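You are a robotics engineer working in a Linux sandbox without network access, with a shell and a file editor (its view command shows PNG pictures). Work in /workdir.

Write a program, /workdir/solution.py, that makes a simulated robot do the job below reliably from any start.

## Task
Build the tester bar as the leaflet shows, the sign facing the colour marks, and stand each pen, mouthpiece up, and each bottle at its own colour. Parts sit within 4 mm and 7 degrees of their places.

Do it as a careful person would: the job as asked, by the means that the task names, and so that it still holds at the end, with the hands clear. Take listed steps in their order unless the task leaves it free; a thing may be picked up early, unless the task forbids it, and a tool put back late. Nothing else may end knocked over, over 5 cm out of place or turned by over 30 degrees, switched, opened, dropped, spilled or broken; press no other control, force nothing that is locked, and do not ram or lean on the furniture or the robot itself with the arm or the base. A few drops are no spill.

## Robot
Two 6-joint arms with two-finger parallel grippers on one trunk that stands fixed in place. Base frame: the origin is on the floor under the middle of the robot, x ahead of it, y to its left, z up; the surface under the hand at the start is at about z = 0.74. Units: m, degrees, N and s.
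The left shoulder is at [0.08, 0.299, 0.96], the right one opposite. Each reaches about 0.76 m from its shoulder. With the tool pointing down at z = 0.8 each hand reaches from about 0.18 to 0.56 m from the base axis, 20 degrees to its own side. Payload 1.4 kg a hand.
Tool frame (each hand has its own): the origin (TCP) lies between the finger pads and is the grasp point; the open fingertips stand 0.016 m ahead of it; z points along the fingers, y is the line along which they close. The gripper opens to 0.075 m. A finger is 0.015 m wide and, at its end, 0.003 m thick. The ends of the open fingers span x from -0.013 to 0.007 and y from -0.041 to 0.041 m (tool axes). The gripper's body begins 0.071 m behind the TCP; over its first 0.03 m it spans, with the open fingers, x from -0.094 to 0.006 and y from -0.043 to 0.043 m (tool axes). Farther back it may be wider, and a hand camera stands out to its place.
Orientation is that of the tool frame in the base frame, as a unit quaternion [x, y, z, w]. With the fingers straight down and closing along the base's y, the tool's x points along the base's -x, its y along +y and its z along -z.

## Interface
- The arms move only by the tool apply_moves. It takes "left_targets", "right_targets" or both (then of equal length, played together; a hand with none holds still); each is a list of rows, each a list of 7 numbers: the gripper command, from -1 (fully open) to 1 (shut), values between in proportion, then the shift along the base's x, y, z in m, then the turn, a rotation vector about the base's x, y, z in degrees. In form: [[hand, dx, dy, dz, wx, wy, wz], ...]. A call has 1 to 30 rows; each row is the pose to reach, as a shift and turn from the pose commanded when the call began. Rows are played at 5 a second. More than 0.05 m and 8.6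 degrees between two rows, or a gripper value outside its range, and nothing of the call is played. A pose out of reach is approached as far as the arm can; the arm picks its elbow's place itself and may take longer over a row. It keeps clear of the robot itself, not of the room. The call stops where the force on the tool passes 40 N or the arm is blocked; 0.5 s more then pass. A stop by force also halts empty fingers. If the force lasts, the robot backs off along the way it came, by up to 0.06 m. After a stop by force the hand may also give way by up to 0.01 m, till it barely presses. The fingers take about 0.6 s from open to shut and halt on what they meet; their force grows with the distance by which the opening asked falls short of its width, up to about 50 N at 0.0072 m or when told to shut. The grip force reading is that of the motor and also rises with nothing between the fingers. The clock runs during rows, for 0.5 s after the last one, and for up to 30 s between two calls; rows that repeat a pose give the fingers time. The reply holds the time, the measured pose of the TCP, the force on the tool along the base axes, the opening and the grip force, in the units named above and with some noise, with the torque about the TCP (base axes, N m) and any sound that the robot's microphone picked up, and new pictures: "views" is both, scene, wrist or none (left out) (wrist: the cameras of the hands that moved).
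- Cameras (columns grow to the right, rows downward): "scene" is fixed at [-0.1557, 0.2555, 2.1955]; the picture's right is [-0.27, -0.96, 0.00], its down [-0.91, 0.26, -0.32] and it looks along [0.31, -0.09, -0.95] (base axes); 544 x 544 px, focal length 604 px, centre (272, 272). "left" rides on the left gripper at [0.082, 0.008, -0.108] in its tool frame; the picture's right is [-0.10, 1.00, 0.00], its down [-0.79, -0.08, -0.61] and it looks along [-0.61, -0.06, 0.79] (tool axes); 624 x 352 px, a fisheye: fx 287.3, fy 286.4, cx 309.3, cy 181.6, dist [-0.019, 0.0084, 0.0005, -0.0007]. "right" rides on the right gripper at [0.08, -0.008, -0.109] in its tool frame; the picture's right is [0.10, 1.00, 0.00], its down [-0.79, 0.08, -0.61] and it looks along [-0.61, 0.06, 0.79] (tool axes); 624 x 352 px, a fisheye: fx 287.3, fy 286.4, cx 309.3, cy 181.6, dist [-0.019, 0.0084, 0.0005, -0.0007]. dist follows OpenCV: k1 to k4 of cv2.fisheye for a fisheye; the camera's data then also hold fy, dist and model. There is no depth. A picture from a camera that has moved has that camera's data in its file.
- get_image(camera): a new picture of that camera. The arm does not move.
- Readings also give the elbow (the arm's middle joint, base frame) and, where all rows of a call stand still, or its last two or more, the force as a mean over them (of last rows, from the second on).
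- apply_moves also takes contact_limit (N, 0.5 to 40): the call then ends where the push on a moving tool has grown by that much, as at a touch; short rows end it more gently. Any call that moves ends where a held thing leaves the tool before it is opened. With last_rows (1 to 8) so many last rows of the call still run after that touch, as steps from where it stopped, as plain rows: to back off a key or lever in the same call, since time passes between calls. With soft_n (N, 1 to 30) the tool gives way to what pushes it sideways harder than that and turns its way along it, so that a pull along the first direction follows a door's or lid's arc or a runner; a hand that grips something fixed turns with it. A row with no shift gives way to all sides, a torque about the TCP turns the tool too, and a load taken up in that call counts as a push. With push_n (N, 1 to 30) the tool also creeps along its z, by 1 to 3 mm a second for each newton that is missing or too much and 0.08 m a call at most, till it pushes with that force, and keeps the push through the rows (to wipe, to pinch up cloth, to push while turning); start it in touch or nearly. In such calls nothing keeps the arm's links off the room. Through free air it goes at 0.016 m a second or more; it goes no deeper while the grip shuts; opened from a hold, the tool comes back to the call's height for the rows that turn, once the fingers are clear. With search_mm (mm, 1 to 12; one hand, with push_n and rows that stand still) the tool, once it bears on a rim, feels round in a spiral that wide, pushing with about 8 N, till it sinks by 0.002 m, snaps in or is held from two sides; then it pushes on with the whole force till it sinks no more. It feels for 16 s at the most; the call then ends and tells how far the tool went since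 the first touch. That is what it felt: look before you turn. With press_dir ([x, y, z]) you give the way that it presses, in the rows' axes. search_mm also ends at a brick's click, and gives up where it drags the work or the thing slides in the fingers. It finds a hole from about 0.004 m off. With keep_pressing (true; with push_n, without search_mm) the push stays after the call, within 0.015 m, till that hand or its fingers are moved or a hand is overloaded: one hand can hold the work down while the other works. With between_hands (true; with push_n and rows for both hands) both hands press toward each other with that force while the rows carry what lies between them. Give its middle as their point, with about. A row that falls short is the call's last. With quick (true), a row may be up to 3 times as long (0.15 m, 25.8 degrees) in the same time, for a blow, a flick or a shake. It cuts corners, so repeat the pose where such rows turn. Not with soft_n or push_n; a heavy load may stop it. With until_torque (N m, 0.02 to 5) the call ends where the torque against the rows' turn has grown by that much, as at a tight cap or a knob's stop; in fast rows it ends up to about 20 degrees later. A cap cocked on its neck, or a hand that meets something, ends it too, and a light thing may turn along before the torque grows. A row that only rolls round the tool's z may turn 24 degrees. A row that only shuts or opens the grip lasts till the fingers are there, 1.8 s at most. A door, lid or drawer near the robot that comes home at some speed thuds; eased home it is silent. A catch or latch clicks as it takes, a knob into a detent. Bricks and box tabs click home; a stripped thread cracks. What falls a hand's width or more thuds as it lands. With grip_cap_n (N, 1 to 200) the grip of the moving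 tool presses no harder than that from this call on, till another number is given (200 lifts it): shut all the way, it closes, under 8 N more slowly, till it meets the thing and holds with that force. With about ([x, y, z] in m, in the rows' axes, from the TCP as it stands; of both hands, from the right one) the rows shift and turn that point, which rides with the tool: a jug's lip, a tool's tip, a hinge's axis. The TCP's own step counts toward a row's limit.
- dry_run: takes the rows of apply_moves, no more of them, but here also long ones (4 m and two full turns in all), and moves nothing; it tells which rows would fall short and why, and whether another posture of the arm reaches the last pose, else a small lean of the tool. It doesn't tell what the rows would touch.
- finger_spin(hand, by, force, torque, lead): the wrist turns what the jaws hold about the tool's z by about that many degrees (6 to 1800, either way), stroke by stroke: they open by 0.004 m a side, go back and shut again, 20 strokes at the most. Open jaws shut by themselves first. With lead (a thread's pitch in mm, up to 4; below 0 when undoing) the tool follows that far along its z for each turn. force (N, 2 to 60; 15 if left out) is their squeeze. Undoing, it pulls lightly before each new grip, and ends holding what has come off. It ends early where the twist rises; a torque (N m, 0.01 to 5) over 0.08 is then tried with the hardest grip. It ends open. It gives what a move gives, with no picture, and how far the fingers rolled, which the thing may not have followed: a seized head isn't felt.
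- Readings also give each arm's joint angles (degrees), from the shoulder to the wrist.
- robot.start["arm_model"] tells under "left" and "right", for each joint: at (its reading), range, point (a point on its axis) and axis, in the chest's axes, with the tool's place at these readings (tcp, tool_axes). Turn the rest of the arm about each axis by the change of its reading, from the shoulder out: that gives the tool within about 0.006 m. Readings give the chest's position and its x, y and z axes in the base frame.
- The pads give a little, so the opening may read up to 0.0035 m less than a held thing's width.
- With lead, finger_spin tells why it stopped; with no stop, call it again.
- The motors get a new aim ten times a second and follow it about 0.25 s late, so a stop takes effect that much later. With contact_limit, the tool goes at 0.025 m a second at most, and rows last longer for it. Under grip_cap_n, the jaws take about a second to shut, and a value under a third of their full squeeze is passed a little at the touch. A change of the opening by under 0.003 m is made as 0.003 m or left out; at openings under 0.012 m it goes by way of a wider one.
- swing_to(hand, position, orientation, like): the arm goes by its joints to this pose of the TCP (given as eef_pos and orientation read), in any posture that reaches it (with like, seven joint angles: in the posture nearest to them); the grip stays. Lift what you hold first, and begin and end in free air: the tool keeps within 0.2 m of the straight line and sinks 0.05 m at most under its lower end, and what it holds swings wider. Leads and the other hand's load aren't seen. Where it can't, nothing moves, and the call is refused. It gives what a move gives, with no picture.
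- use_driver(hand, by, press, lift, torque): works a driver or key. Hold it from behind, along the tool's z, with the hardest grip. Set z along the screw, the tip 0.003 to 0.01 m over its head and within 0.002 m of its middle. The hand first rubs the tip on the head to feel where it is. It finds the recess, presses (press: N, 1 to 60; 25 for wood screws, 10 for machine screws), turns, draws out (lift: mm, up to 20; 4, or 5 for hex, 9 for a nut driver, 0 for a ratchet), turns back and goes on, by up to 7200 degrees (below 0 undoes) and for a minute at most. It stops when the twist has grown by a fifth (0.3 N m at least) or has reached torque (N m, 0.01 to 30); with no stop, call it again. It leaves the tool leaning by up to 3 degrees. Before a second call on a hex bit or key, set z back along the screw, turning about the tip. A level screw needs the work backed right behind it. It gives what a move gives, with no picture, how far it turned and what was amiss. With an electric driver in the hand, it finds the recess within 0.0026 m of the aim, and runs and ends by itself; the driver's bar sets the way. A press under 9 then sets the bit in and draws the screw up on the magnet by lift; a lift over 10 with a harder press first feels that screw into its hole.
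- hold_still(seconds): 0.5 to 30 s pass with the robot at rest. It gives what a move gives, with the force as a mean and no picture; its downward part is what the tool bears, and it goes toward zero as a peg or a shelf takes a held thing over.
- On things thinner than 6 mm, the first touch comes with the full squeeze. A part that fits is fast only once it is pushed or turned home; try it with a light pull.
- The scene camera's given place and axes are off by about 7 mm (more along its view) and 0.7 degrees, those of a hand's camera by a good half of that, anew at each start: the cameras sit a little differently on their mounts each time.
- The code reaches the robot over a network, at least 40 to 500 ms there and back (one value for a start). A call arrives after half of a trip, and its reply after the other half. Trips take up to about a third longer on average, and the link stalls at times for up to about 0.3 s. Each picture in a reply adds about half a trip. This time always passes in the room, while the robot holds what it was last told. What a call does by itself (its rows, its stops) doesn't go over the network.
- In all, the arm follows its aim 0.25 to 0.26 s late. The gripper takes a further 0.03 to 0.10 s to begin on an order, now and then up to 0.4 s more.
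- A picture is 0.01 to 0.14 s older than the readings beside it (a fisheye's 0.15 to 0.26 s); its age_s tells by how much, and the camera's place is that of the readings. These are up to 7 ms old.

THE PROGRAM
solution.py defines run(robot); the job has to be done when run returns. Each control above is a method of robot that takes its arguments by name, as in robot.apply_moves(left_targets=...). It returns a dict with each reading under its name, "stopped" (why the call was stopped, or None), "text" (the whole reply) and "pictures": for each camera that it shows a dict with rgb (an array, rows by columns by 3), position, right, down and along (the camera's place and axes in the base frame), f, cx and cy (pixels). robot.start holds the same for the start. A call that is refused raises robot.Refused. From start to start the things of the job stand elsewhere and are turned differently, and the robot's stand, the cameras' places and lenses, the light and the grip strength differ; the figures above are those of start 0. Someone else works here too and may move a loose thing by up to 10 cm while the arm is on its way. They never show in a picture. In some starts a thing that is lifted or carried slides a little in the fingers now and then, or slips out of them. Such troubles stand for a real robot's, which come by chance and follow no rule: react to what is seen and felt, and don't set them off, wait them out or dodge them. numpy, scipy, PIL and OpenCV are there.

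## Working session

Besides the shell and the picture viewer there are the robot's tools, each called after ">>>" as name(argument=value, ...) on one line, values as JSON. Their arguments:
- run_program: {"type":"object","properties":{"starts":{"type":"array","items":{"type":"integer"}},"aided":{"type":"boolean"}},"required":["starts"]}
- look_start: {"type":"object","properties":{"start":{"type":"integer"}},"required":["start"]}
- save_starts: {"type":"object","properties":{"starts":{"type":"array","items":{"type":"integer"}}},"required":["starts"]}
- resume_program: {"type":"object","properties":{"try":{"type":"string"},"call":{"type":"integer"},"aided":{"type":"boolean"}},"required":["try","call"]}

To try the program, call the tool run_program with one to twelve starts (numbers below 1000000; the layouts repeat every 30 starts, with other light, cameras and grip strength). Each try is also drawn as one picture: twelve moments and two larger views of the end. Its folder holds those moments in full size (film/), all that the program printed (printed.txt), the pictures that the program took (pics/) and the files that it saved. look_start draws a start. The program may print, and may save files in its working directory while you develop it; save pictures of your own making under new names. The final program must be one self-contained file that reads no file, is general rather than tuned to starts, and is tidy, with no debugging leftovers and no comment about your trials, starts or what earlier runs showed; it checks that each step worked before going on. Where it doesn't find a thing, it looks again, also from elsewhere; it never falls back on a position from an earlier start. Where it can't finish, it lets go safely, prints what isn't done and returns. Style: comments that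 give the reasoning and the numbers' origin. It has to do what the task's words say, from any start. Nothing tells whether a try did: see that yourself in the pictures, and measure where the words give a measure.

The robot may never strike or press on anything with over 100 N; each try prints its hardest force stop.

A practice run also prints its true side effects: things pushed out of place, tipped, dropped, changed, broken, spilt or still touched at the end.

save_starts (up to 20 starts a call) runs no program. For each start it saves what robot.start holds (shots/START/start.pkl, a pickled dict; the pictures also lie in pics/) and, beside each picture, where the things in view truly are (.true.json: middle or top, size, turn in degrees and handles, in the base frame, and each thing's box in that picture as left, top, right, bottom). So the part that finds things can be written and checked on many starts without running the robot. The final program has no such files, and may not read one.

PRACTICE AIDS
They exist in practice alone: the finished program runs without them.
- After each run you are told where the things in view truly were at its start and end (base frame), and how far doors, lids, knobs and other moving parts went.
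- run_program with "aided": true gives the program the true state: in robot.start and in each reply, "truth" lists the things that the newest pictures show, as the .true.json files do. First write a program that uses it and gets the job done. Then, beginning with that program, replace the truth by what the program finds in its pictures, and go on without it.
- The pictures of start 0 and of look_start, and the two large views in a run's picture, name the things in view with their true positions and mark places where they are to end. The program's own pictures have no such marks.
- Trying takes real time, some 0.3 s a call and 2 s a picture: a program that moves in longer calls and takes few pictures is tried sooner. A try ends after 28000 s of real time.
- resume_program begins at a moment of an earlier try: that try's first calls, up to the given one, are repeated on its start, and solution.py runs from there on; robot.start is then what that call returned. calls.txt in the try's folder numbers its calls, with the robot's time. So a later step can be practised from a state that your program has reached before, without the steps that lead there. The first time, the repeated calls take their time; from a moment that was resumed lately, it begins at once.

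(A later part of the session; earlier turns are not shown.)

```bash
cd /workdir && cat src/00*.py src/10_geom.py src/20_shapes.py
```

```text
import collections
import functools
import itertools

import cv2
import numpy as np
from scipy.optimize import linear_sum_assignment
from scipy.sparse import coo_matrix
from scipy.sparse.csgraph import dijkstra
from scipy.spatial import ConvexHull
from scipy.spatial.distance import cdist
from scipy.spatial.transform import Rotation

DEBUG = print
MM = 0.001
DEG = np.pi / 180
TABLE_Z = 0.74  # given with the robot's data; refined from the pictures
SIDES = {"left": 1, "right": -1}


class Trouble(Exception):
    """A step did not work and cannot be retried from where it stands."""


# ---------------------------------------------------------------- poses (4 x 4 matrices)

def pose(rotation=np.eye(3), position=(0, 0, 0)):
    T = np.eye(4)
    T[:3, :3], T[:3, 3] = rotation, position
    return T


def shift(x=0.0, y=0.0, z=0.0):
    return pose(position=(x, y, z))


def turn(axis, degrees):
    i, j = {"x": (1, 2), "y": (2, 0), "z": (0, 1)}[axis]
    T = np.eye(4)
    T[i, i] = T[j, j] = np.cos(degrees * DEG)
    T[j, i] = np.sin(degrees * DEG)
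    T[i, j] = -T[j, i]
    return T


def flat(x, y, yaw, z=0.0):
    return shift(x, y, z) @ turn("z", yaw)


def inverse(T):
    return pose(T[:3, :3].T, -T[:3, :3].T @ T[:3, 3])


def apply(T, points):
    return np.asarray(points) @ T[:3, :3].T + T[:3, 3]


def nudge(step):
    """Pose from a shift (m) and a rotation vector (rad)."""
    return pose(cv2.Rodrigues(np.array(step[3:], float))[0], step[:3])


def rotation_vector(T):
    return Rotation.from_matrix(T[:3, :3]).as_rotvec()


def blend(A, B, part):
    """The pose that part of the way along the straight line from A to B."""
    rotation = nudge(np.r_[0, 0, 0, rotation_vector(B @ inverse(A)) * part]) @ A
    return pose(rotation[:3, :3], A[:3, 3] + (B[:3, 3] - A[:3, 3]) * part)


def apart(A, B):
    """Distance (m) and angle (degrees) between two poses."""
    cosine = (np.sum(A[:3, :3] * B[:3, :3]) - 1) / 2
    return np.linalg.norm(A[:3, 3] - B[:3, 3]), np.arccos(np.clip(cosine, -1, 1)) / DEG


def yaw_of(T):
    return np.arctan2(T[1, 0], T[0, 0]) / DEG


def tilt_of(T):
    return np.arccos(np.clip(T[2, 2], -1, 1)) / DEG


def wrap(degrees):
    return (degrees + 180) % 360 - 180


def unit(vectors):
    return vectors / (np.linalg.norm(vectors, axis=-1, keepdims=True) + 1e-12)


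DOWN = pose(np.diag([-1.0, 1.0, -1.0]))  # fingers straight down, closing along y


def hand(position, yaw=0.0, pitch=0.0, roll=0.0):
    """Tool pose whose fingers lean from straight down by pitch, toward the heading yaw."""
    return shift(*position) @ turn("z", yaw) @ turn("y", -pitch) @ turn("x", roll) @ DOWN


# ---------------------------------------------------------------- the arm's kinematics

# Link lengths and joint ranges are those of robot.start["arm_model"], turned into the posture
# with the upper arm upright, the forearm level and the tool down. The third of the seven
# joint readings belongs to no joint and is left out.
SHOULDER = np.array([0.06, 0.3, 0.96])
SHOULDER_OFFSET, UPPER_ARM, FOREARM, WRIST_LINK = 0.02, 0.264, (0.245, 0.06), 0.0741
WRIST_IN_TOOL = np.array([-0.044, 0.0, -0.1663])
# The elbow is straight at 14 degrees; near there a millimetre takes degrees, so 26 counts as its limit.
JOINT_MIN = np.array([-148.0, -88, 26, -88, 2, -118])
JOINT_MAX = np.array([173.0, 118, 175, 88, 178, 118])


def shoulder(side):
    return SHOULDER * [1, SIDES[side], 1]


def heading(side, point):
    """Direction (degrees) in which the arm's first axis sees a point."""
    away = np.asarray(point)[:2] - shoulder(side)[:2]
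    return np.arctan2(away[1], away[0]) / DEG


def link_frames(side, q):
    """Frames of the six joints and of the tool."""
    s = SIDES[side]
    steps = [shift(*shoulder(side)) @ turn("z", -s * q[0]),
             shift(SHOULDER_OFFSET) @ turn("y", q[1]),
             shift(z=UPPER_ARM) @ turn("y", q[2] - 90),
             shift(FOREARM[0], 0, FOREARM[1]) @ turn("y", q[3] - 90),
             shift(z=-WRIST_LINK) @ turn("x", s * (q[4] - 90)),
             turn("z", s * q[5]),
             DOWN @ shift(*-WRIST_IN_TOOL)]
    return list(itertools.accumulate(steps, np.matmul))


def forward(side, q):
    return link_frames(side, q)[-1]


def joint_twists(side, q):
    """Per radian of each joint (columns): the velocity at the origin and the spin."""
    s, frames = SIDES[side], link_frames(side, q)
    axes = np.array([sign * F[:3, k] for F, (sign, k) in
                     zip(frames, [(-s, 2), (1, 1), (1, 1), (1, 1), (s, 0), (s, 2)])])
    origins = np.array([F[:3, 3] for F in frames[:6]])
    return np.hstack([np.cross(origins, axes), axes]).T


def solve_joints(side, T):
    """Joint angles (elbow up) for a tool pose or an array of them; out of reach, those of the stretched arm."""
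    s, R = SIDES[side], T[..., :3, :3]
    x, y, z = np.moveaxis(R @ WRIST_IN_TOOL + T[..., :3, 3] - shoulder(side), -1, 0)
    azimuth = np.arctan2(y, x)
    (xx, xy, xz), (yx, yy, yz), (_, _, zz) = np.moveaxis(R @ DOWN[:3, :3], (-2, -1), (0, 1))
    cos, sin = np.cos(azimuth), np.sin(azimuth)
    pitch = np.arctan2(cos * xz + sin * yz, zz)
    out, up = np.hypot(x, y) - SHOULDER_OFFSET + WRIST_LINK * np.sin(pitch), z + WRIST_LINK * np.cos(pitch)
    forearm = np.hypot(*FOREARM)
    bend = np.arccos(np.clip((out ** 2 + up ** 2 - UPPER_ARM ** 2 - forearm ** 2) / (2 * UPPER_ARM * forearm), -1, 1))
    lean = np.arctan2(out, up) - np.arctan2(forearm * np.sin(bend), UPPER_ARM + forearm * np.cos(bend))
    elbow = bend + np.arctan2(FOREARM[1], FOREARM[0])
    return np.stack([-s * azimuth, lean, elbow, np.pi + pitch - lean - elbow,
                     np.pi / 2 - s * np.arcsin(np.clip(cos * yz - sin * xz, -1, 1)),
                     s * np.arctan2(cos * yx - sin * xx, cos * yy - sin * xy)], -1) / DEG


def joint_room(q):
    """Degrees to the nearest joint limit."""
    return np.minimum(q - JOINT_MIN, JOINT_MAX - q).min(-1)


def strain(q):
    """Cost of a posture: it grows near the joints' limits, and a little as the wrist turns aside."""
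    room = joint_room(q)
    cost = (np.maximum(16 - room, 0) / 10) ** 2 + ((q[..., 4] - 90) / 60) ** 2 + (q[..., 5] / 200) ** 2
    return np.where(room > 2, cost, np.inf)


def tool_jacobian(side, q, point):
    """Velocity of a point on the tool and its spin, per radian of each joint."""
    twists = joint_twists(side, q)
    return np.vstack([twists[:3] + np.cross(twists[3:].T, point).T, twists[3:]])



# ---------------------------------------------------------------- the things, as convex solids

# Sizes are in mm, measured from the hand cameras' pictures. Colours are typical RGB values;
# only their ratios are used, so the light and the camera's cast do not matter.
TABLE = (170, 182, 155)
WOOD, BLOCK, HOLE, SLOT = (205, 155, 100), (165, 118, 72), (115, 80, 48), (60, 42, 26)
DARK, WHITE, SILVER, IVORY = (52, 52, 54), (228, 224, 216), (180, 178, 168), (205, 195, 170)
COLOURS = {"brown": (112, 72, 50), "green": (50, 145, 95), "yellow": (222, 190, 75),
           "red": (170, 52, 58), "blue": (58, 88, 160)}  # in the leaflet's order
UNREAD = (115, 105, 90)  # stands for a colour that has not been read yet

BASE_HEIGHT = 21.5
PITCH = 40.0  # from hole to hole
PEN_ROW, BOTTLE_ROW = 9.8, -32.4
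SLOT_X, SLOT_Y = 112.0, 21.9
PANEL_BODY, TAB_TOP, PANEL_TOP = 62.0, 74.5, 88.0
TAB_Y, FORK_Y = -12.0, 22.0
PEN_RADIUS, PEN_LENGTH = 7.0, 128.0
BOTTLE_RADIUS, BOTTLE_HEIGHT = 11.0, 62.0
SIGN_HEIGHT, NOTCH = 88.0, 8.0


class Solid:
    """A convex piece of one colour, with sample points along its edges."""

    def __init__(self, corners, colour, print_only=False, role=None, edges=True):
        corners = np.array(corners, float) * MM
        self.colour, self.print_only, self.role = colour, print_only, role
        hull = ConvexHull(corners)
        _, first, face = np.unique(hull.equations.round(5) + 0.0, axis=0, return_index=True, return_inverse=True)
        self.normals, self.offsets = hull.equations[first, :3], -hull.equations[first, 3]
        self.corners = corners[hull.vertices]
        self.centre = (corners.min(0) + corners.max(0)) / 2
        self.radius = np.linalg.norm(corners - self.centre, axis=1).max()
        samples = []  # point, step along the edge, the two faces' normals
        for i, k in itertools.product(range(len(face) if edges else 0), range(3)):
            j = hull.neighbors[i, k]
            if i < j and face[i] != face[j]:
                a, b = corners[np.delete(hull.simplices[i], k)]
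                n = int(np.ceil(np.linalg.norm(b - a) / (1.5 * MM)))
                samples += [[a + (b - a) * (m + 0.5) / n, (b - a) / n, self.normals[face[i]], self.normals[face[j]]]
                            for m in range(n)]
        self.samples = np.reshape(samples, (-1, 4, 3))

    def distance(self, points):
        """Signed distance of points from the surface (a little too short off the corners)."""
        return (points @ self.normals.T - self.offsets).max(-1)


def box(x, y, z, colour, **options):
    return Solid(list(itertools.product(x, y, z)), colour, **options)


def ring(radius, z, x=0.0, y=0.0):
    angles = np.arange(20) * 18 * DEG  # 20 corners, 0.6 % out, straddle the true circle
    return [(x + 1.006 * radius * np.cos(a), y + 1.006 * radius * np.sin(a), z) for a in angles]


def drum(radius, z, colour, x=0.0, y=0.0, **options):
    return Solid(ring(radius, z[0], x, y) + ring(radius, z[1], x, y), colour, **options)


def span(middle, half):
    return middle - half, middle + half


def printed(z):
    """Holes and prints are drawn as patches that stand a hair proud of their face."""
    return z - 1.5, z + 0.03


def base_shape():
    """Origin in the middle of the top; the colour marks lie toward -y."""
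    solids = [box(span(0, 130), span(0, 60), (-BASE_HEIGHT, 0), WOOD)]
    for k, name in enumerate(COLOURS):
        x = (k - 2) * PITCH
        solids += [drum(7.4, printed(0), HOLE, x, PEN_ROW, print_only=True),
                   drum(11.3, printed(0), HOLE, x, BOTTLE_ROW, print_only=True),
                   box(span(x, 16), (-58.5, -47.7), printed(0), COLOURS[name], print_only=True, role=k)]
    return solids + [box(span(x, 3.1), span(SLOT_Y, 30.3), printed(0), SLOT, print_only=True)
                     for x in (-SLOT_X, SLOT_X)]


def panel_shape():
    """Origin in the middle of the foot; the fork lies toward +y."""
    def tongue(middle, half, top):
        rings = [(PANEL_BODY - 2, 0), (top - 1.5, 0), (top, 0.8)]  # chamfered tip
        return Solid([(x, y, z) for z, cut in rings for x in span(0, 3 - cut) for y in span(middle, half - cut)], DARK)
    return [box(span(0, 3), span(0, 30), (0, PANEL_BODY), DARK), tongue(TAB_Y, 8, TAB_TOP),
            tongue(FORK_Y - 5.25, 2.75, PANEL_TOP), tongue(FORK_Y + 5.25, 2.75, PANEL_TOP)]


def shelf_shape():
    """Origin in the middle of the underside."""
    gap = (95, 90, 75)
    return ([box(span(0, 124), span(0, 21), (0, 6), WHITE)]
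            + [drum(7.5, printed(6), gap, k * PITCH, print_only=True) for k in range(-2, 3)]
            + [box(span(x, 3.4), span(0, 8.4), printed(6), gap, print_only=True) for x in (-SLOT_X, SLOT_X)])


def sign_shape():
    """Origin in the middle of the lower edge; the print faces -y."""
    face = (200, 197, 190)
    solids = [box(span(0, 124), span(0, 2), (NOTCH, SIGN_HEIGHT), face)]
    solids += [box(x, span(0, 2), (0, NOTCH + 1), face) for x in ((-124, -115.5), (-108.5, 108.5), (115.5, 124))]
    return solids + [box(span((k - 2) * PITCH, 17), (-2.03, -0.5), (29.5, 53.5), colour, print_only=True)
                     for k, colour in enumerate(COLOURS.values())]


def pen_shape():
    """Origin in the middle of the foot."""
    bands = [(0, 3, SILVER), (3, 58.5, UNREAD), (58.5, 73.8, SILVER), (73.8, 106, UNREAD), (106, 112, SILVER)]
    return ([drum(PEN_RADIUS - 0.3, (low, high), colour, role=0 if colour is UNREAD else None) for low, high, colour in bands]
            + [drum(4.2, (112, PEN_LENGTH - 0.7), (35, 35, 35))])


def bottle_shape(colour):
    """Origin in the middle of the foot."""
    radius = BOTTLE_RADIUS - 0.2  # round things darken toward their outline and so look a little thinner
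    return [drum(radius, (0.5, 3.5), IVORY), drum(radius, (3.5, 36), colour, role=0),
            Solid(ring(radius, 36) + ring(radius, 39.5) + ring(7.7, 43), IVORY),
            drum(7.3, (43, BOTTLE_HEIGHT - 1.5), colour, role=0)]


def block_shape(length, width, height):
    return [box(span(0, length / 2), span(0, width / 2), (0, height), BLOCK)]


def rest_shape():
    return [box(span(x, 6), span(0, 30), (0, 14), BLOCK) for x in (-60, 60)]


def leaflet_shape():
    """An A3 board that leans back by 31 degrees. Origin on the table, under its lower edge."""
    def patch(x, up, slope, colour, depth=(-0.1, 1)):
        corners = [(a, b, c + slope * (a - x[0])) for a in x for b in depth for c in up]
        return Solid(apply(shift(z=4) @ turn("x", -31), corners), colour, print_only=depth[0] < 0, edges=False)
    ink, pale, grey = (110, 108, 102), (180, 160, 130), (135, 127, 115)
    prints = [((-195, -26), (269, 289), 0, grey), ((-186, -112), (182, 207), -0.29, (135, 108, 72)),
              ((123, 191), (207, 228), -0.29, ink), ((-176, -120), (64, 93), -0.29, grey),
              ((-82, -12), (49, 84), -0.29, grey), ((14, 92), (47, 102), -0.29, (105, 95, 78)),
              ((106, 196), (40, 81), 0, (138, 124, 102))]  # the title and the darker drawings
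    prints += [(span(x, 37), span(up, 12), -0.29, pale) for x, up in ((-49, 181), (51, 185), (151, 174), (-149, 49), (-49, 49))]
    prints += [(span(x, 6), span(up, 11), 0, ink) for x, up in  # the steps' numbers
               ((-192, 251), (-91, 251), (9, 251), (109, 251), (-192, 121), (-91, 121))]
    return [patch(span(0, 210), (0, 297), 0, (215, 212, 200), (0, 4))] + [patch(*args) for args in prints]


# The finger's sections from its tip back: tool z, the span in tool x, the thickness.
FINGER = [(16, -6, 6.5, 2.7), (-1, -19, 7.5, 4.2), (-30, -40, 8, 13.5), (-42, -58, 9, 21), (-66, -92, 10, 26)]


def finger_shape(sign):
    """Origin on the gripping face; the finger's back lies toward sign * y."""
    def section(z, low, high, thick):
        return [(x, sign * y, z) for x in (low, high) for y in (0, thick)]
    return [Solid(section(*a) + section(*b), DARK, edges=b[0] >= -30) for a, b in zip(FINGER, FINGER[1:])]


def palm_shape():
    """The gripper's body and the two motors behind it, in the tool's frame."""
    return [box((-94, 8), span(0, 46), (-100, -66), DARK, edges=False), drum(30, (-195, -100), DARK, -44, edges=False)]


def skin(solids, spacing):
    """Points on the surfaces of solids, some mm apart, for telling clearances."""
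    points = []
    for solid in solids:
        for a, b, c in () if solid.print_only else solid.corners[ConvexHull(solid.corners).simplices]:
            n = int(max(np.linalg.norm([b - a, c - a, c - b], axis=1)) / (0.7 * spacing * MM)) + 1
            points += [a + (b - a) * i / n + (c - a) * j / n for i in range(n + 1) for j in range(n + 1 - i)]
    points = np.vstack([solid.corners for solid in solids] + [points])
    return points[np.unique(np.round(points / (spacing * MM)), axis=0, return_index=True)[1]]
cat: 'src/00*.py': No such file or directory
```

```bash
cd /workdir && cat src/30_vision.py
```

```text
# ---------------------------------------------------------------- pictures

def sample(image, pixels):
    """Bilinear look-up of any number of pixel positions."""
    points = pixels.reshape(-1, 2).astype(np.float32)
    grid = np.vstack([points, np.zeros((1024 - len(points) % 1024, 2), np.float32)]).reshape(-1, 1024, 2)
    values = cv2.remap(image, grid, None, cv2.INTER_LINEAR).reshape(-1, *image.shape[2:])
    return values[:len(points)].reshape(*pixels.shape[:-1], *image.shape[2:])


def tones(rgb):
    """Log brightness and two log colour ratios: gain and cast only add a constant to each.

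    Shade changes brightness far more than hue, so the ratios count for more."""
    mix = np.array([[0.3, 0.3, 0.3], [1.4, -1.4, 0.0], [0.5, 0.5, -1.0]], np.float32)
    return np.log(np.asarray(rgb, np.float32) + 15) @ mix.T


class Picture:
    """One picture, with its lens and the node of the camera that took it."""

    def __init__(self, data, camera):
        self.camera, self.rgb = camera, np.asarray(data["rgb"])
        self.focal = np.array([data["f"], data.get("fy", data["f"])])
        self.middle, self.dist = np.array([data["cx"], data["cy"]]), data.get("dist")
        self.smooth = cv2.GaussianBlur(self.rgb.astype(np.float32), (0, 0), 0.7)  # takes the grain off
        self.usable = np.zeros(self.rgb.shape[:2], np.float32)
        self.usable[3:-3, 3:-3] = 1
        if self.dist is not None:  # the fisheye's image circle ends some 305 px from its middle
            rows, columns = np.indices(self.usable.shape)
            self.usable[np.hypot(columns - self.middle[0], rows - self.middle[1]) > 1.03 * self.focal[0]] = 0

    def stretch(self, angle):
        return 1 + angle ** 2 * np.polyval(self.dist[::-1], angle ** 2)

    def project(self, points):
        """Pixels of points that are given in the camera's frame."""
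        if self.dist is None:
            return points[..., :2] / np.maximum(points[..., 2:], MM) * self.focal + self.middle
        across = np.hypot(points[..., 0], points[..., 1]) + 1e-12
        angle = np.arctan2(across, points[..., 2])
        return points[..., :2] * (angle * self.stretch(angle) / across)[..., None] * self.focal + self.middle

    def pixels(self, points):
        return self.project(apply(inverse(self.camera.world), points))

    def rays(self, pixels):
        """Directions of the pixels' rays in the base frame."""
        xy = (pixels - self.middle) / self.focal
        rays = unit(np.c_[xy, np.ones(len(xy))])
        if self.dist is not None:
            angle = radius = np.linalg.norm(xy, axis=1)
            for _ in range(4):
                angle = radius / self.stretch(angle)
            rays = np.c_[unit(xy) * np.sin(angle)[:, None], np.cos(angle)]
        return rays @ self.camera.world[:3, :3].T


def camera_pose(data):
    u, _, v = np.linalg.svd(np.array([data["right"], data["down"], data["along"]]).T)
    return pose(u @ v, data["position"])


# ---------------------------------------------------------------- what the program believes

def frame_twists(T):
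    """Shifts along and turns about a frame's axes, as columns of velocity at the origin and spin."""
    x, y, z = T[:3, 3]
    twists = np.zeros((6, 6))
    twists[:3, :3] = twists[3:, 3:] = T[:3, :3]
    twists[:3, 3:] = np.array([[0, -z, y], [z, 0, -x], [-y, x, 0]]) @ T[:3, :3]
    return twists


class Node:
    """A frame that hangs on a parent frame, with or without a shape."""

    def __init__(self, name, parent=None, local=np.eye(4), solids=()):
        self.name, self.parent, self.local, self.solids = name, parent, local, list(solids)
        self.slots = None  # where its six unknowns sit in the filter, if it has any
        self.colour, self.lost = None, False
        if solids:
            self.corners = np.vstack([s.corners for s in solids])
            self.centre = (self.corners.min(0) + self.corners.max(0)) / 2
            self.radius = np.linalg.norm(self.corners - self.centre, axis=1).max()
            self.samples = np.vstack([s.samples for s in solids])
            self.hull = Solid(self.corners / MM, None, edges=False)

    @property
    def world(self):
        return self.local if self.parent is None else self.parent.world @ self.local

    def skin(self):
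        return skin([self.hull], 9)

    def lineage(self):
        return [self] + (self.parent.lineage() if self.parent else [])

    def twists(self):
        """How each unknown moves the frame."""
        return frame_twists(self.world)

    def get(self):
        return self.local

    def put(self, saved, step):
        self.local = saved if step is None else saved @ nudge(step)

    def paint(self, name, role=0):
        self.colour = name
        for solid in self.solids:
            if solid.role == role:
                solid.colour = COLOURS[name]


class Joints(Node):
    """The tool's frame: the joints' readings plus an unknown lasting offset and an unknown play."""

    def __init__(self, side):
        self.side, self.readings, self.errors = side, np.zeros(6), np.zeros(12)
        super().__init__(side + " tool")

    @property
    def offsets(self):
        return (self.errors[:6] + self.errors[6:]) / DEG

    @property
    def angles(self):
        return self.readings + self.offsets

    def read(self, readings):
        self.readings = readings
        self.local = forward(self.side, self.angles)

    def twists(self):
        return np.tile(joint_twists(self.side, self.angles), 2)

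    def get(self):
        return self.errors

    def put(self, saved, step):
        self.errors = saved if step is None else saved + step
        self.read(self.readings)


def spread(mm, degrees):
    return np.r_[np.broadcast_to(mm, 3) * MM, np.broadcast_to(degrees, 3) * DEG]


def cast(bodies, origin, rays):
    """For each ray the distance, the body's index (or -1) and the shaded colour of its first hit."""
    depth, owner = np.full(len(rays), np.inf), np.full(len(rays), -1)
    colour = np.tile(np.array(TABLE, float), (len(rays), 1))

    def through(directions, centre, radius):
        return directions @ centre >= np.sqrt(max(centre @ centre - radius ** 2, 0)) - 1e9 * (centre @ centre < radius ** 2)

    for index, body in enumerate(bodies):
        T = body.world
        near = np.flatnonzero(through(rays, apply(T, body.centre) - origin, body.radius))
        start, directions = apply(inverse(T), origin), rays[near] @ T[:3, :3]
        for solid in body.solids if len(near) else ():
            inside = through(directions, solid.centre - start, solid.radius)
            slope = directions[inside] @ solid.normals.T + 1e-12
            crossing = (solid.offsets - solid.normals @ start) / slope
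            entries = np.where(slope < 0, crossing, -np.inf)
            entry, which = entries.max(1), near[inside]
            hit = (entry > 0) & (entry < np.where(slope > 0, crossing, np.inf).min(1)) & (entry < depth[which])
            upward = solid.normals[entries[hit].argmax(1)] @ T[2, :3]
            depth[which[hit]], owner[which[hit]] = entry[hit], index
            colour[which[hit]] = np.outer(0.8 + 0.2 * upward, solid.colour)  # the light comes from above
    return depth, owner, colour


class Edges:
    """The points of the bodies' edges that a picture should show, and the contrast to expect there."""

    def __init__(self, picture, bodies, wanted):
        eye, parts = picture.camera.world[:3, 3], []
        for index, body in enumerate(bodies):
            if body not in wanted or not len(body.samples):
                continue
            T = body.world
            point, step, one, other = body.samples.transpose(1, 0, 2)
            toward = apply(inverse(T), eye) - point
            faces = (np.sum(one * toward, 1) > 0).astype(int) + (np.sum(other * toward, 1) > 0)
            keep = (faces == 1) | ((faces == 2) & (np.sum(one * other, 1) < 0.5))  # outlines and sharp creases
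            pixel = picture.pixels(apply(T, point))
            along = picture.pixels(apply(T, point + step)) - pixel
            # Thin them out evenly to one in 4 px, as nearer ones would tell the same.
            keep &= np.arange(len(point)) * 0.618034 % 1 < np.linalg.norm(along, axis=1) / 4
            keep &= sample(picture.usable, pixel) > 0.99
            parts.append(np.c_[np.full(keep.sum(), index), point[keep], apply(T, point[keep]), pixel[keep], unit(along[keep])])
        data = np.vstack([np.zeros((0, 11))] + parts)
        pixel, along = data[:, 7:9], data[:, 9:11]
        across = along[:, ::-1] * [-1, 1]
        # Rays on the edge and to both sides of it tell whether it is hidden and what borders it.
        rays = picture.rays(np.vstack([pixel + k * across for k in (0, -1.3, 1.3, -4, 4)]))
        depth, owner, colour = (a.reshape(5, len(data), *a.shape[1:]) for a in cast(bodies, eye, rays))
        distance = np.linalg.norm(data[:, 4:7] - eye, axis=1)
        contrast = colour[2] - colour[1]
        keep = (depth[0] > distance - 0.7 * MM) & (np.linalg.norm(contrast, axis=1) > 22)
        keep &= ~((owner[1:] != data[:, 0]) & (depth[1:] < distance - 12 * MM)).any(0)  # too near a nearer outline
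        self.bodies, self.owner, self.points = bodies, data[keep, 0].astype(int), data[keep, 1:4]
        self.along, self.across, self.contrast = along[keep], across[keep], unit(contrast[keep])

    def world(self):
        poses = np.array([body.world for body in self.bodies])[self.owner]
        return np.einsum("nij,nj->ni", poses[:, :3, :3], self.points) + poses[:, :3, 3]

    def measure(self, picture, reach):
        """Where the picture shows each point's edge, up to reach px across it, and whether it does."""
        pixel = picture.pixels(self.world())
        steps = np.arange(-reach - 1, reach + 1.01, 0.5)
        line = pixel[:, None] + steps[:, None] * self.across[:, None]
        profile = sum(sample(picture.smooth, line + k * self.along[:, None]) for k in (-1, 0, 1)) / 3
        slope = profile[:, 2:] - profile[:, :-2]
        strength = np.linalg.norm(slope, axis=2)
        fitting = np.einsum("nsc,nc->ns", slope, self.contrast) > 0.1 * strength
        # Grain makes slopes of up to about 3 levels a pixel; beyond 20, more is no surer.
        middle = strength[:, 1:-1]
        peaks = (middle >= strength[:, 2:]) & (middle > strength[:, :-2]) & (middle > 3.5) & fitting[:, 1:-1]
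        merit = peaks * np.minimum(middle, 20) * np.exp(-(steps[2:-2] / reach) ** 2)
        best, rows = merit.argmax(1), np.arange(len(pixel))
        before, at, after = (strength[rows, best + k] for k in range(3))
        offset = steps[best + 2] + 0.25 * (before - after) / np.minimum(before - 2 * at + after, -1e-6)
        return pixel + offset[:, None] * self.across, merit.max(1) > 0


class Template:
    """How some bodies and a rim round them should look in a picture: points with their tones."""

    def __init__(self, picture, family, others=(), rays=350):
        eye = picture.camera.world[:3, 3]
        corners = np.vstack([apply(body.world, body.corners) for body in family])
        pixels = picture.pixels(corners)
        low, high = np.clip([pixels.min(0), pixels.max(0)], -60, np.add(picture.usable.shape[::-1], 60))
        area = min(ConvexHull(pixels, qhull_options="QJ").volume, np.prod(high - low))
        self.step = step = max(0.8, np.sqrt(area / rays))
        grid = np.stack(np.meshgrid(*[np.arange(a - 4 * step, b + 4 * step, step) for a, b in zip(low, high)]), -1)
        directions = picture.rays(grid.reshape(-1, 2))
        depth, owner, colour = cast([*family, *others], eye, directions)
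        own = (owner >= 0) & (owner < len(family))
        keep = cv2.dilate(own.reshape(grid.shape[:2]).astype(np.uint8), np.ones((7, 7))).ravel() > 0
        depth = np.where(own, depth, np.median(depth[own]) if own.any() else 1)
        self.picture, self.points = picture, (eye + directions * depth[:, None])[keep]
        self.tones = cv2.GaussianBlur(tones(colour).reshape(*grid.shape[:2], 3), (0, 0), 0.6).reshape(-1, 3)[keep]

    def scores(self, image, usable, shifts, spins=None):
        """For each small move of the bodies, the share of their contrast that the picture bears out."""
        if not len(self.points):
            return np.zeros(len(shifts))
        view = inverse(self.picture.camera.world)
        points = apply(view, self.points).astype(np.float32)
        if spins is not None:
            middle = points.mean(0)
            turns = Rotation.from_rotvec(spins @ view[:3, :3].T).as_matrix().astype(np.float32)
            points = (points - middle) @ turns.transpose(0, 2, 1) + middle
        where = self.picture.project(points + (shifts @ view[:3, :3].T).astype(np.float32)[:, None])
        seen, weight = sample(image, where), sample(usable, where)
        total = weight.sum(1) + 1e-6
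        weighted = seen * weight[..., None]
        seen_mean, own_mean = weighted.sum(1) / total[:, None], weight @ self.tones / total[:, None]
        both = weighted.reshape(len(seen), -1) @ self.tones.ravel() / total - np.sum(seen_mean * own_mean, 1)
        seen_power = np.einsum("mnc,mnc->m", weighted, seen) / total - np.sum(seen_mean ** 2, 1)
        own_power = weight @ np.sum(self.tones ** 2, 1) / total - np.sum(own_mean ** 2, 1)
        in_view = np.minimum(1, weight.mean(1) / 0.5)  # half of the thing is enough to know it by
        return 2 * both / (seen_power + own_power + 1e-3) * in_view


def uncovered(picture, bodies):
    """Mask of the usable pixels that none of these bodies covers."""
    height, width = picture.usable.shape
    pixels = np.stack(np.meshgrid(np.arange(1.5, width, 4), np.arange(1.5, height, 4)), -1)
    _, owner, _ = cast(bodies, picture.camera.world[:3, 3], picture.rays(pixels.reshape(-1, 2)))
    free = (owner < 0).astype(np.float32).reshape(pixels.shape[:2])
    return picture.usable * cv2.resize(free, (width, height), interpolation=cv2.INTER_NEAREST)


def tint(picture, bodies, body, role):
    """Median tones of the pixels that show a body's coloured patch, or None if it is hidden."""
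    patches = [solid for solid in body.solids if solid.role == role]
    corners = picture.pixels(apply(body.world, np.vstack([solid.corners for solid in patches])))
    pixels = np.stack(np.meshgrid(*np.linspace(corners.min(0), corners.max(0), 24).T), -1).reshape(-1, 2)
    colour = patches[0].colour
    for solid in patches:
        solid.colour = (0, 0, 0)  # black marks the patch's pixels in the rendering
    shown = ~cast(bodies, picture.camera.world[:3, 3], picture.rays(pixels))[2].any(1)
    for solid in patches:
        solid.colour = colour
    shown &= sample(picture.usable, pixels) > 0.99
    return np.median(tones(sample(picture.smooth, pixels[shown])), 0) if shown.sum() >= 25 else None


def name_colours(tints):
    """The colours' names for five tints; as each occurs once, their common cast can be taken off."""
    known = tones(list(COLOURS.values()))
    cost = np.linalg.norm((tints - np.mean(tints, 0))[:, None] - (known - known.mean(0)), axis=2)
    return [list(COLOURS)[k] for k in linear_sum_assignment(cost ** 2)[1]]


SHOWN = 0.55  # a thing in its place shows 0.7 or more of its edges; by chance some 0.3 are met


class Belief:
    """All frames with one joint covariance: an iterated Kalman filter fed by edges in pictures.

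    The same picture thus places the things and calibrates the arm and the camera's mount."""

    def __init__(self):
        self.nodes, self.covariance = [], np.zeros((0, 0))
        self.random = np.random.default_rng(0)

    def add(self, node, sigma=None):
        self.nodes.append(node)
        if sigma is not None:
            node.slots = len(self.covariance) + np.arange(len(sigma))
            self.covariance = np.pad(self.covariance, (0, len(sigma)))
            self.forget(node.slots, sigma)
        return node

    def forget(self, slots, sigma):
        self.covariance[slots, :] = self.covariance[:, slots] = 0
        self.covariance[slots, slots] = np.square(sigma)

    def loosen(self, node, sigma, frame=None):
        """Allow for an unseen move of a node, along its own axes or those of another frame."""
        moves = np.linalg.solve(node.twists(), frame_twists(node.world if frame is None else frame)) * sigma
        self.covariance[np.ix_(node.slots, node.slots)] += moves @ moves.T

    def hang(self, node, parent, world, sigma):
        """Put a node at a new place, on a new parent."""
        node.parent, node.local = parent, inverse(parent.world) @ world
        self.forget(node.slots, sigma)

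    def fade(self, slots, keep, sigma):
        """Let some unknowns become independent of their past, in part."""
        self.covariance[slots, :] *= keep[:, None]
        self.covariance[:, slots] *= keep
        self.covariance[slots, slots] += (1 - keep ** 2) * sigma ** 2

    def twists(self, node, other):
        """How the unknowns move one node as seen from another."""
        H = np.zeros((6, len(self.covariance)))
        for sign, frames in ((1, node.lineage()), (-1, other.lineage())):
            for frame in frames:
                if frame.slots is not None:
                    H[:, frame.slots] += sign * frame.twists()
        return H

    def bodies(self):
        """The things whose places are known, and the hands."""
        return [node for node in self.nodes if node.solids and not any(n.lost for n in node.lineage())]

    def family(self, root):
        return [node for node in self.nodes if node.solids and root in node.lineage() and (node is root or not node.lost)]

    def save(self):
        return {node: node.get() for node in self.nodes if node.slots is not None}

    def restore(self, saved, step=None):
        for node, value in saved.items():
            node.put(value, None if step is None else step[node.slots])

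    def jacobian(self, picture, edges):
        """The edge points' pixels, and how the unknowns move them across their edges."""
        points = edges.world()
        pixel = picture.pixels(points)
        gradient = np.stack([np.sum((picture.pixels(points + 1e-5 * e) - pixel) * edges.across, 1) / 1e-5
                             for e in np.eye(3)], 1)
        wrench = np.c_[gradient, np.cross(points, gradient)]
        J = np.zeros((len(points), len(self.covariance)))
        for index in np.unique(edges.owner):
            own = edges.owner == index
            J[own] = wrench[own] @ self.twists(edges.bodies[index], picture.camera)
        return pixel, J

    def fit(self, picture, wanted, step=None):
        """Try fitting bodies to a picture's edges, beginning with a step of the unknowns.

        Returns the share of edges that the picture shows (of each body, and of all under None),
        and the step and covariance that accept would take."""
        bodies, saved = self.bodies(), self.save()
        step, covariance = np.zeros(len(self.covariance)) if step is None else step, self.covariance
        self.restore(saved, step)
        shares = dict.fromkeys([None, *wanted], 0.0)
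        for reaches in ((5, 3), (2,), (1.5,)):
            edges = Edges(picture, bodies, wanted)
            if len(edges.owner) < 12:
                break
            for reach in reaches:
                targets, found = edges.measure(picture, reach)
                for _ in range(2):
                    # Neighbouring points share their errors, so each counts as if it were 1 px unsure,
                    # and misses of more than a third of the reach count for little.
                    pixel, J = self.jacobian(picture, edges)
                    miss = np.sum((targets - pixel) * edges.across, 1)
                    weight = found / (1 + (3 * miss / reach) ** 2)
                    information = J.T @ (J * weight[:, None])
                    covariance = np.linalg.solve(np.eye(len(step)) + self.covariance @ information, self.covariance)
                    step = covariance @ (J.T @ (weight * (miss + J @ step)))
                    self.restore(saved, step)
            close = found & (np.abs(np.sum((targets - picture.pixels(edges.world())) * edges.across, 1)) < 1)
            shares[None] = close.mean()
            for body in wanted:
                own = edges.owner == bodies.index(body)
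                shares[body] = close[own].mean() if own.sum() >= 12 else np.nan
            wanted = [body for body in wanted if shares[body] >= SHOWN - 0.15]
            if not wanted:
                break
        self.restore(saved)
        return shares, step, (covariance + covariance.T) / 2

    def accept(self, step, covariance):
        self.restore(self.save(), step)
        self.covariance = covariance

    def align(self, picture, root, hands):
        """The step of the unknowns, within their uncertainty, that best lines a thing up with a picture.

        Edges are only found within 5 px; this cross-entropy search over tones closes larger gaps."""
        family = self.family(root)
        others = [body for body in self.bodies() if body not in family + hands]
        template = Template(picture, family, others, 600)
        if not len(template.points):
            return None
        usable = uncovered(picture, [body for body in hands if body not in family])
        middle = template.points.mean(0)
        H = frame_twists(shift(*-middle)) @ self.twists(root, picture.camera)
        variance, axes = np.linalg.eigh(H @ self.covariance @ H.T)
        sigma = np.sqrt(np.maximum(variance, 1e-12))
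        mean, scatter, image = np.zeros(6), 2 * np.eye(6), tones(picture.smooth)
        per_metre = picture.focal[0] / np.linalg.norm(middle - picture.camera.world[:3, 3])
        for count in (800, 300, 200, 200, 150, 150, 150):
            draws = self.random.multivariate_normal(mean, scatter, count)
            moves = (draws * sigma) @ axes.T
            blur = np.clip(0.2 * per_metre * moves[:, :3].std(0).max(), 0.5 * template.step, 2 * template.step)
            scores = template.scores(cv2.GaussianBlur(image, (0, 0), blur), usable, moves[:, :3], moves[:, 3:])
            best = draws[np.argsort(0.002 * np.sum(draws ** 2, 1) - scores)[:20]]
            mean, scatter = best[:10].mean(0), 0.9 * np.cov(best.T) + 0.15 * scatter
        return self.covariance @ H.T @ axes @ (mean / sigma)

    def search(self, picture, root, middle, reach, yaws, count=1):
        """The places within reach of middle where the picture looks most like a thing on the table.

        Returns (score, pose) pairs, best first."""
        kept, family = root.local, self.family(root)
        start = flat(*root.world[:2, 3], 0, root.world[2, 3])
        size = np.ptp(np.vstack([apply(inverse(root.world) @ body.world, body.corners) for body in family]), axis=0)
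        distance = np.linalg.norm(np.r_[middle, TABLE_Z] - picture.camera.world[:3, 3])
        pixel = distance / picture.focal[0]
        grid = np.clip(np.sort(size)[1] / 7, 1.3 * pixel, 12 * MM)
        rays = 330 if root.name == "leaflet" else 120  # its print has the more detail
        usable = uncovered(picture, [body for body in self.bodies() if body not in family])
        # A template holds as long as the line of sight changes by no more than some 7 degrees.
        counts = np.ceil(np.array(reach) / (0.12 * distance)).astype(int)
        half = reach / counts
        tiles = itertools.product(*[m + h * np.arange(1 - n, n, 2) for m, h, n in zip(middle, half, counts)])

        def scan(image, centre, yaw, half, grid, rays):
            world = shift(*centre - start[:2, 3]) @ start @ turn("z", yaw)
            root.local = inverse(root.parent.world) @ world
            moves = np.array([(x, y, 0) for x in np.arange(-half[0], half[0] + grid / 2, grid)
                              for y in np.arange(-half[1], half[1] + grid / 2, grid)])
            scores = Template(picture, family, rays=rays).scores(image, usable, moves)
            return scores.max(), shift(*moves[scores.argmax()]) @ world, yaw

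        fine = tones(picture.smooth)
        coarse = cv2.GaussianBlur(fine, (0, 0), 0.4 * grid / pixel)
        found = [scan(coarse, np.array(tile), yaw, half, grid, rays) for tile in tiles for yaw in yaws]
        turns = np.linspace(-0.5, 0.5, 5) * (yaws[1] - yaws[0]) if len(yaws) > 1 else [0]
        results = [max((scan(fine, world[:2, 3], yaw + k, (grid, grid), grid / 4, 3.3 * rays) for k in turns),
                       key=lambda result: result[0])[:2]
                   for _, world, yaw in sorted(found, key=lambda result: -result[0])[:count + 4]]
        root.local = kept
        return sorted(results, key=lambda result: -result[0])[:count]
```

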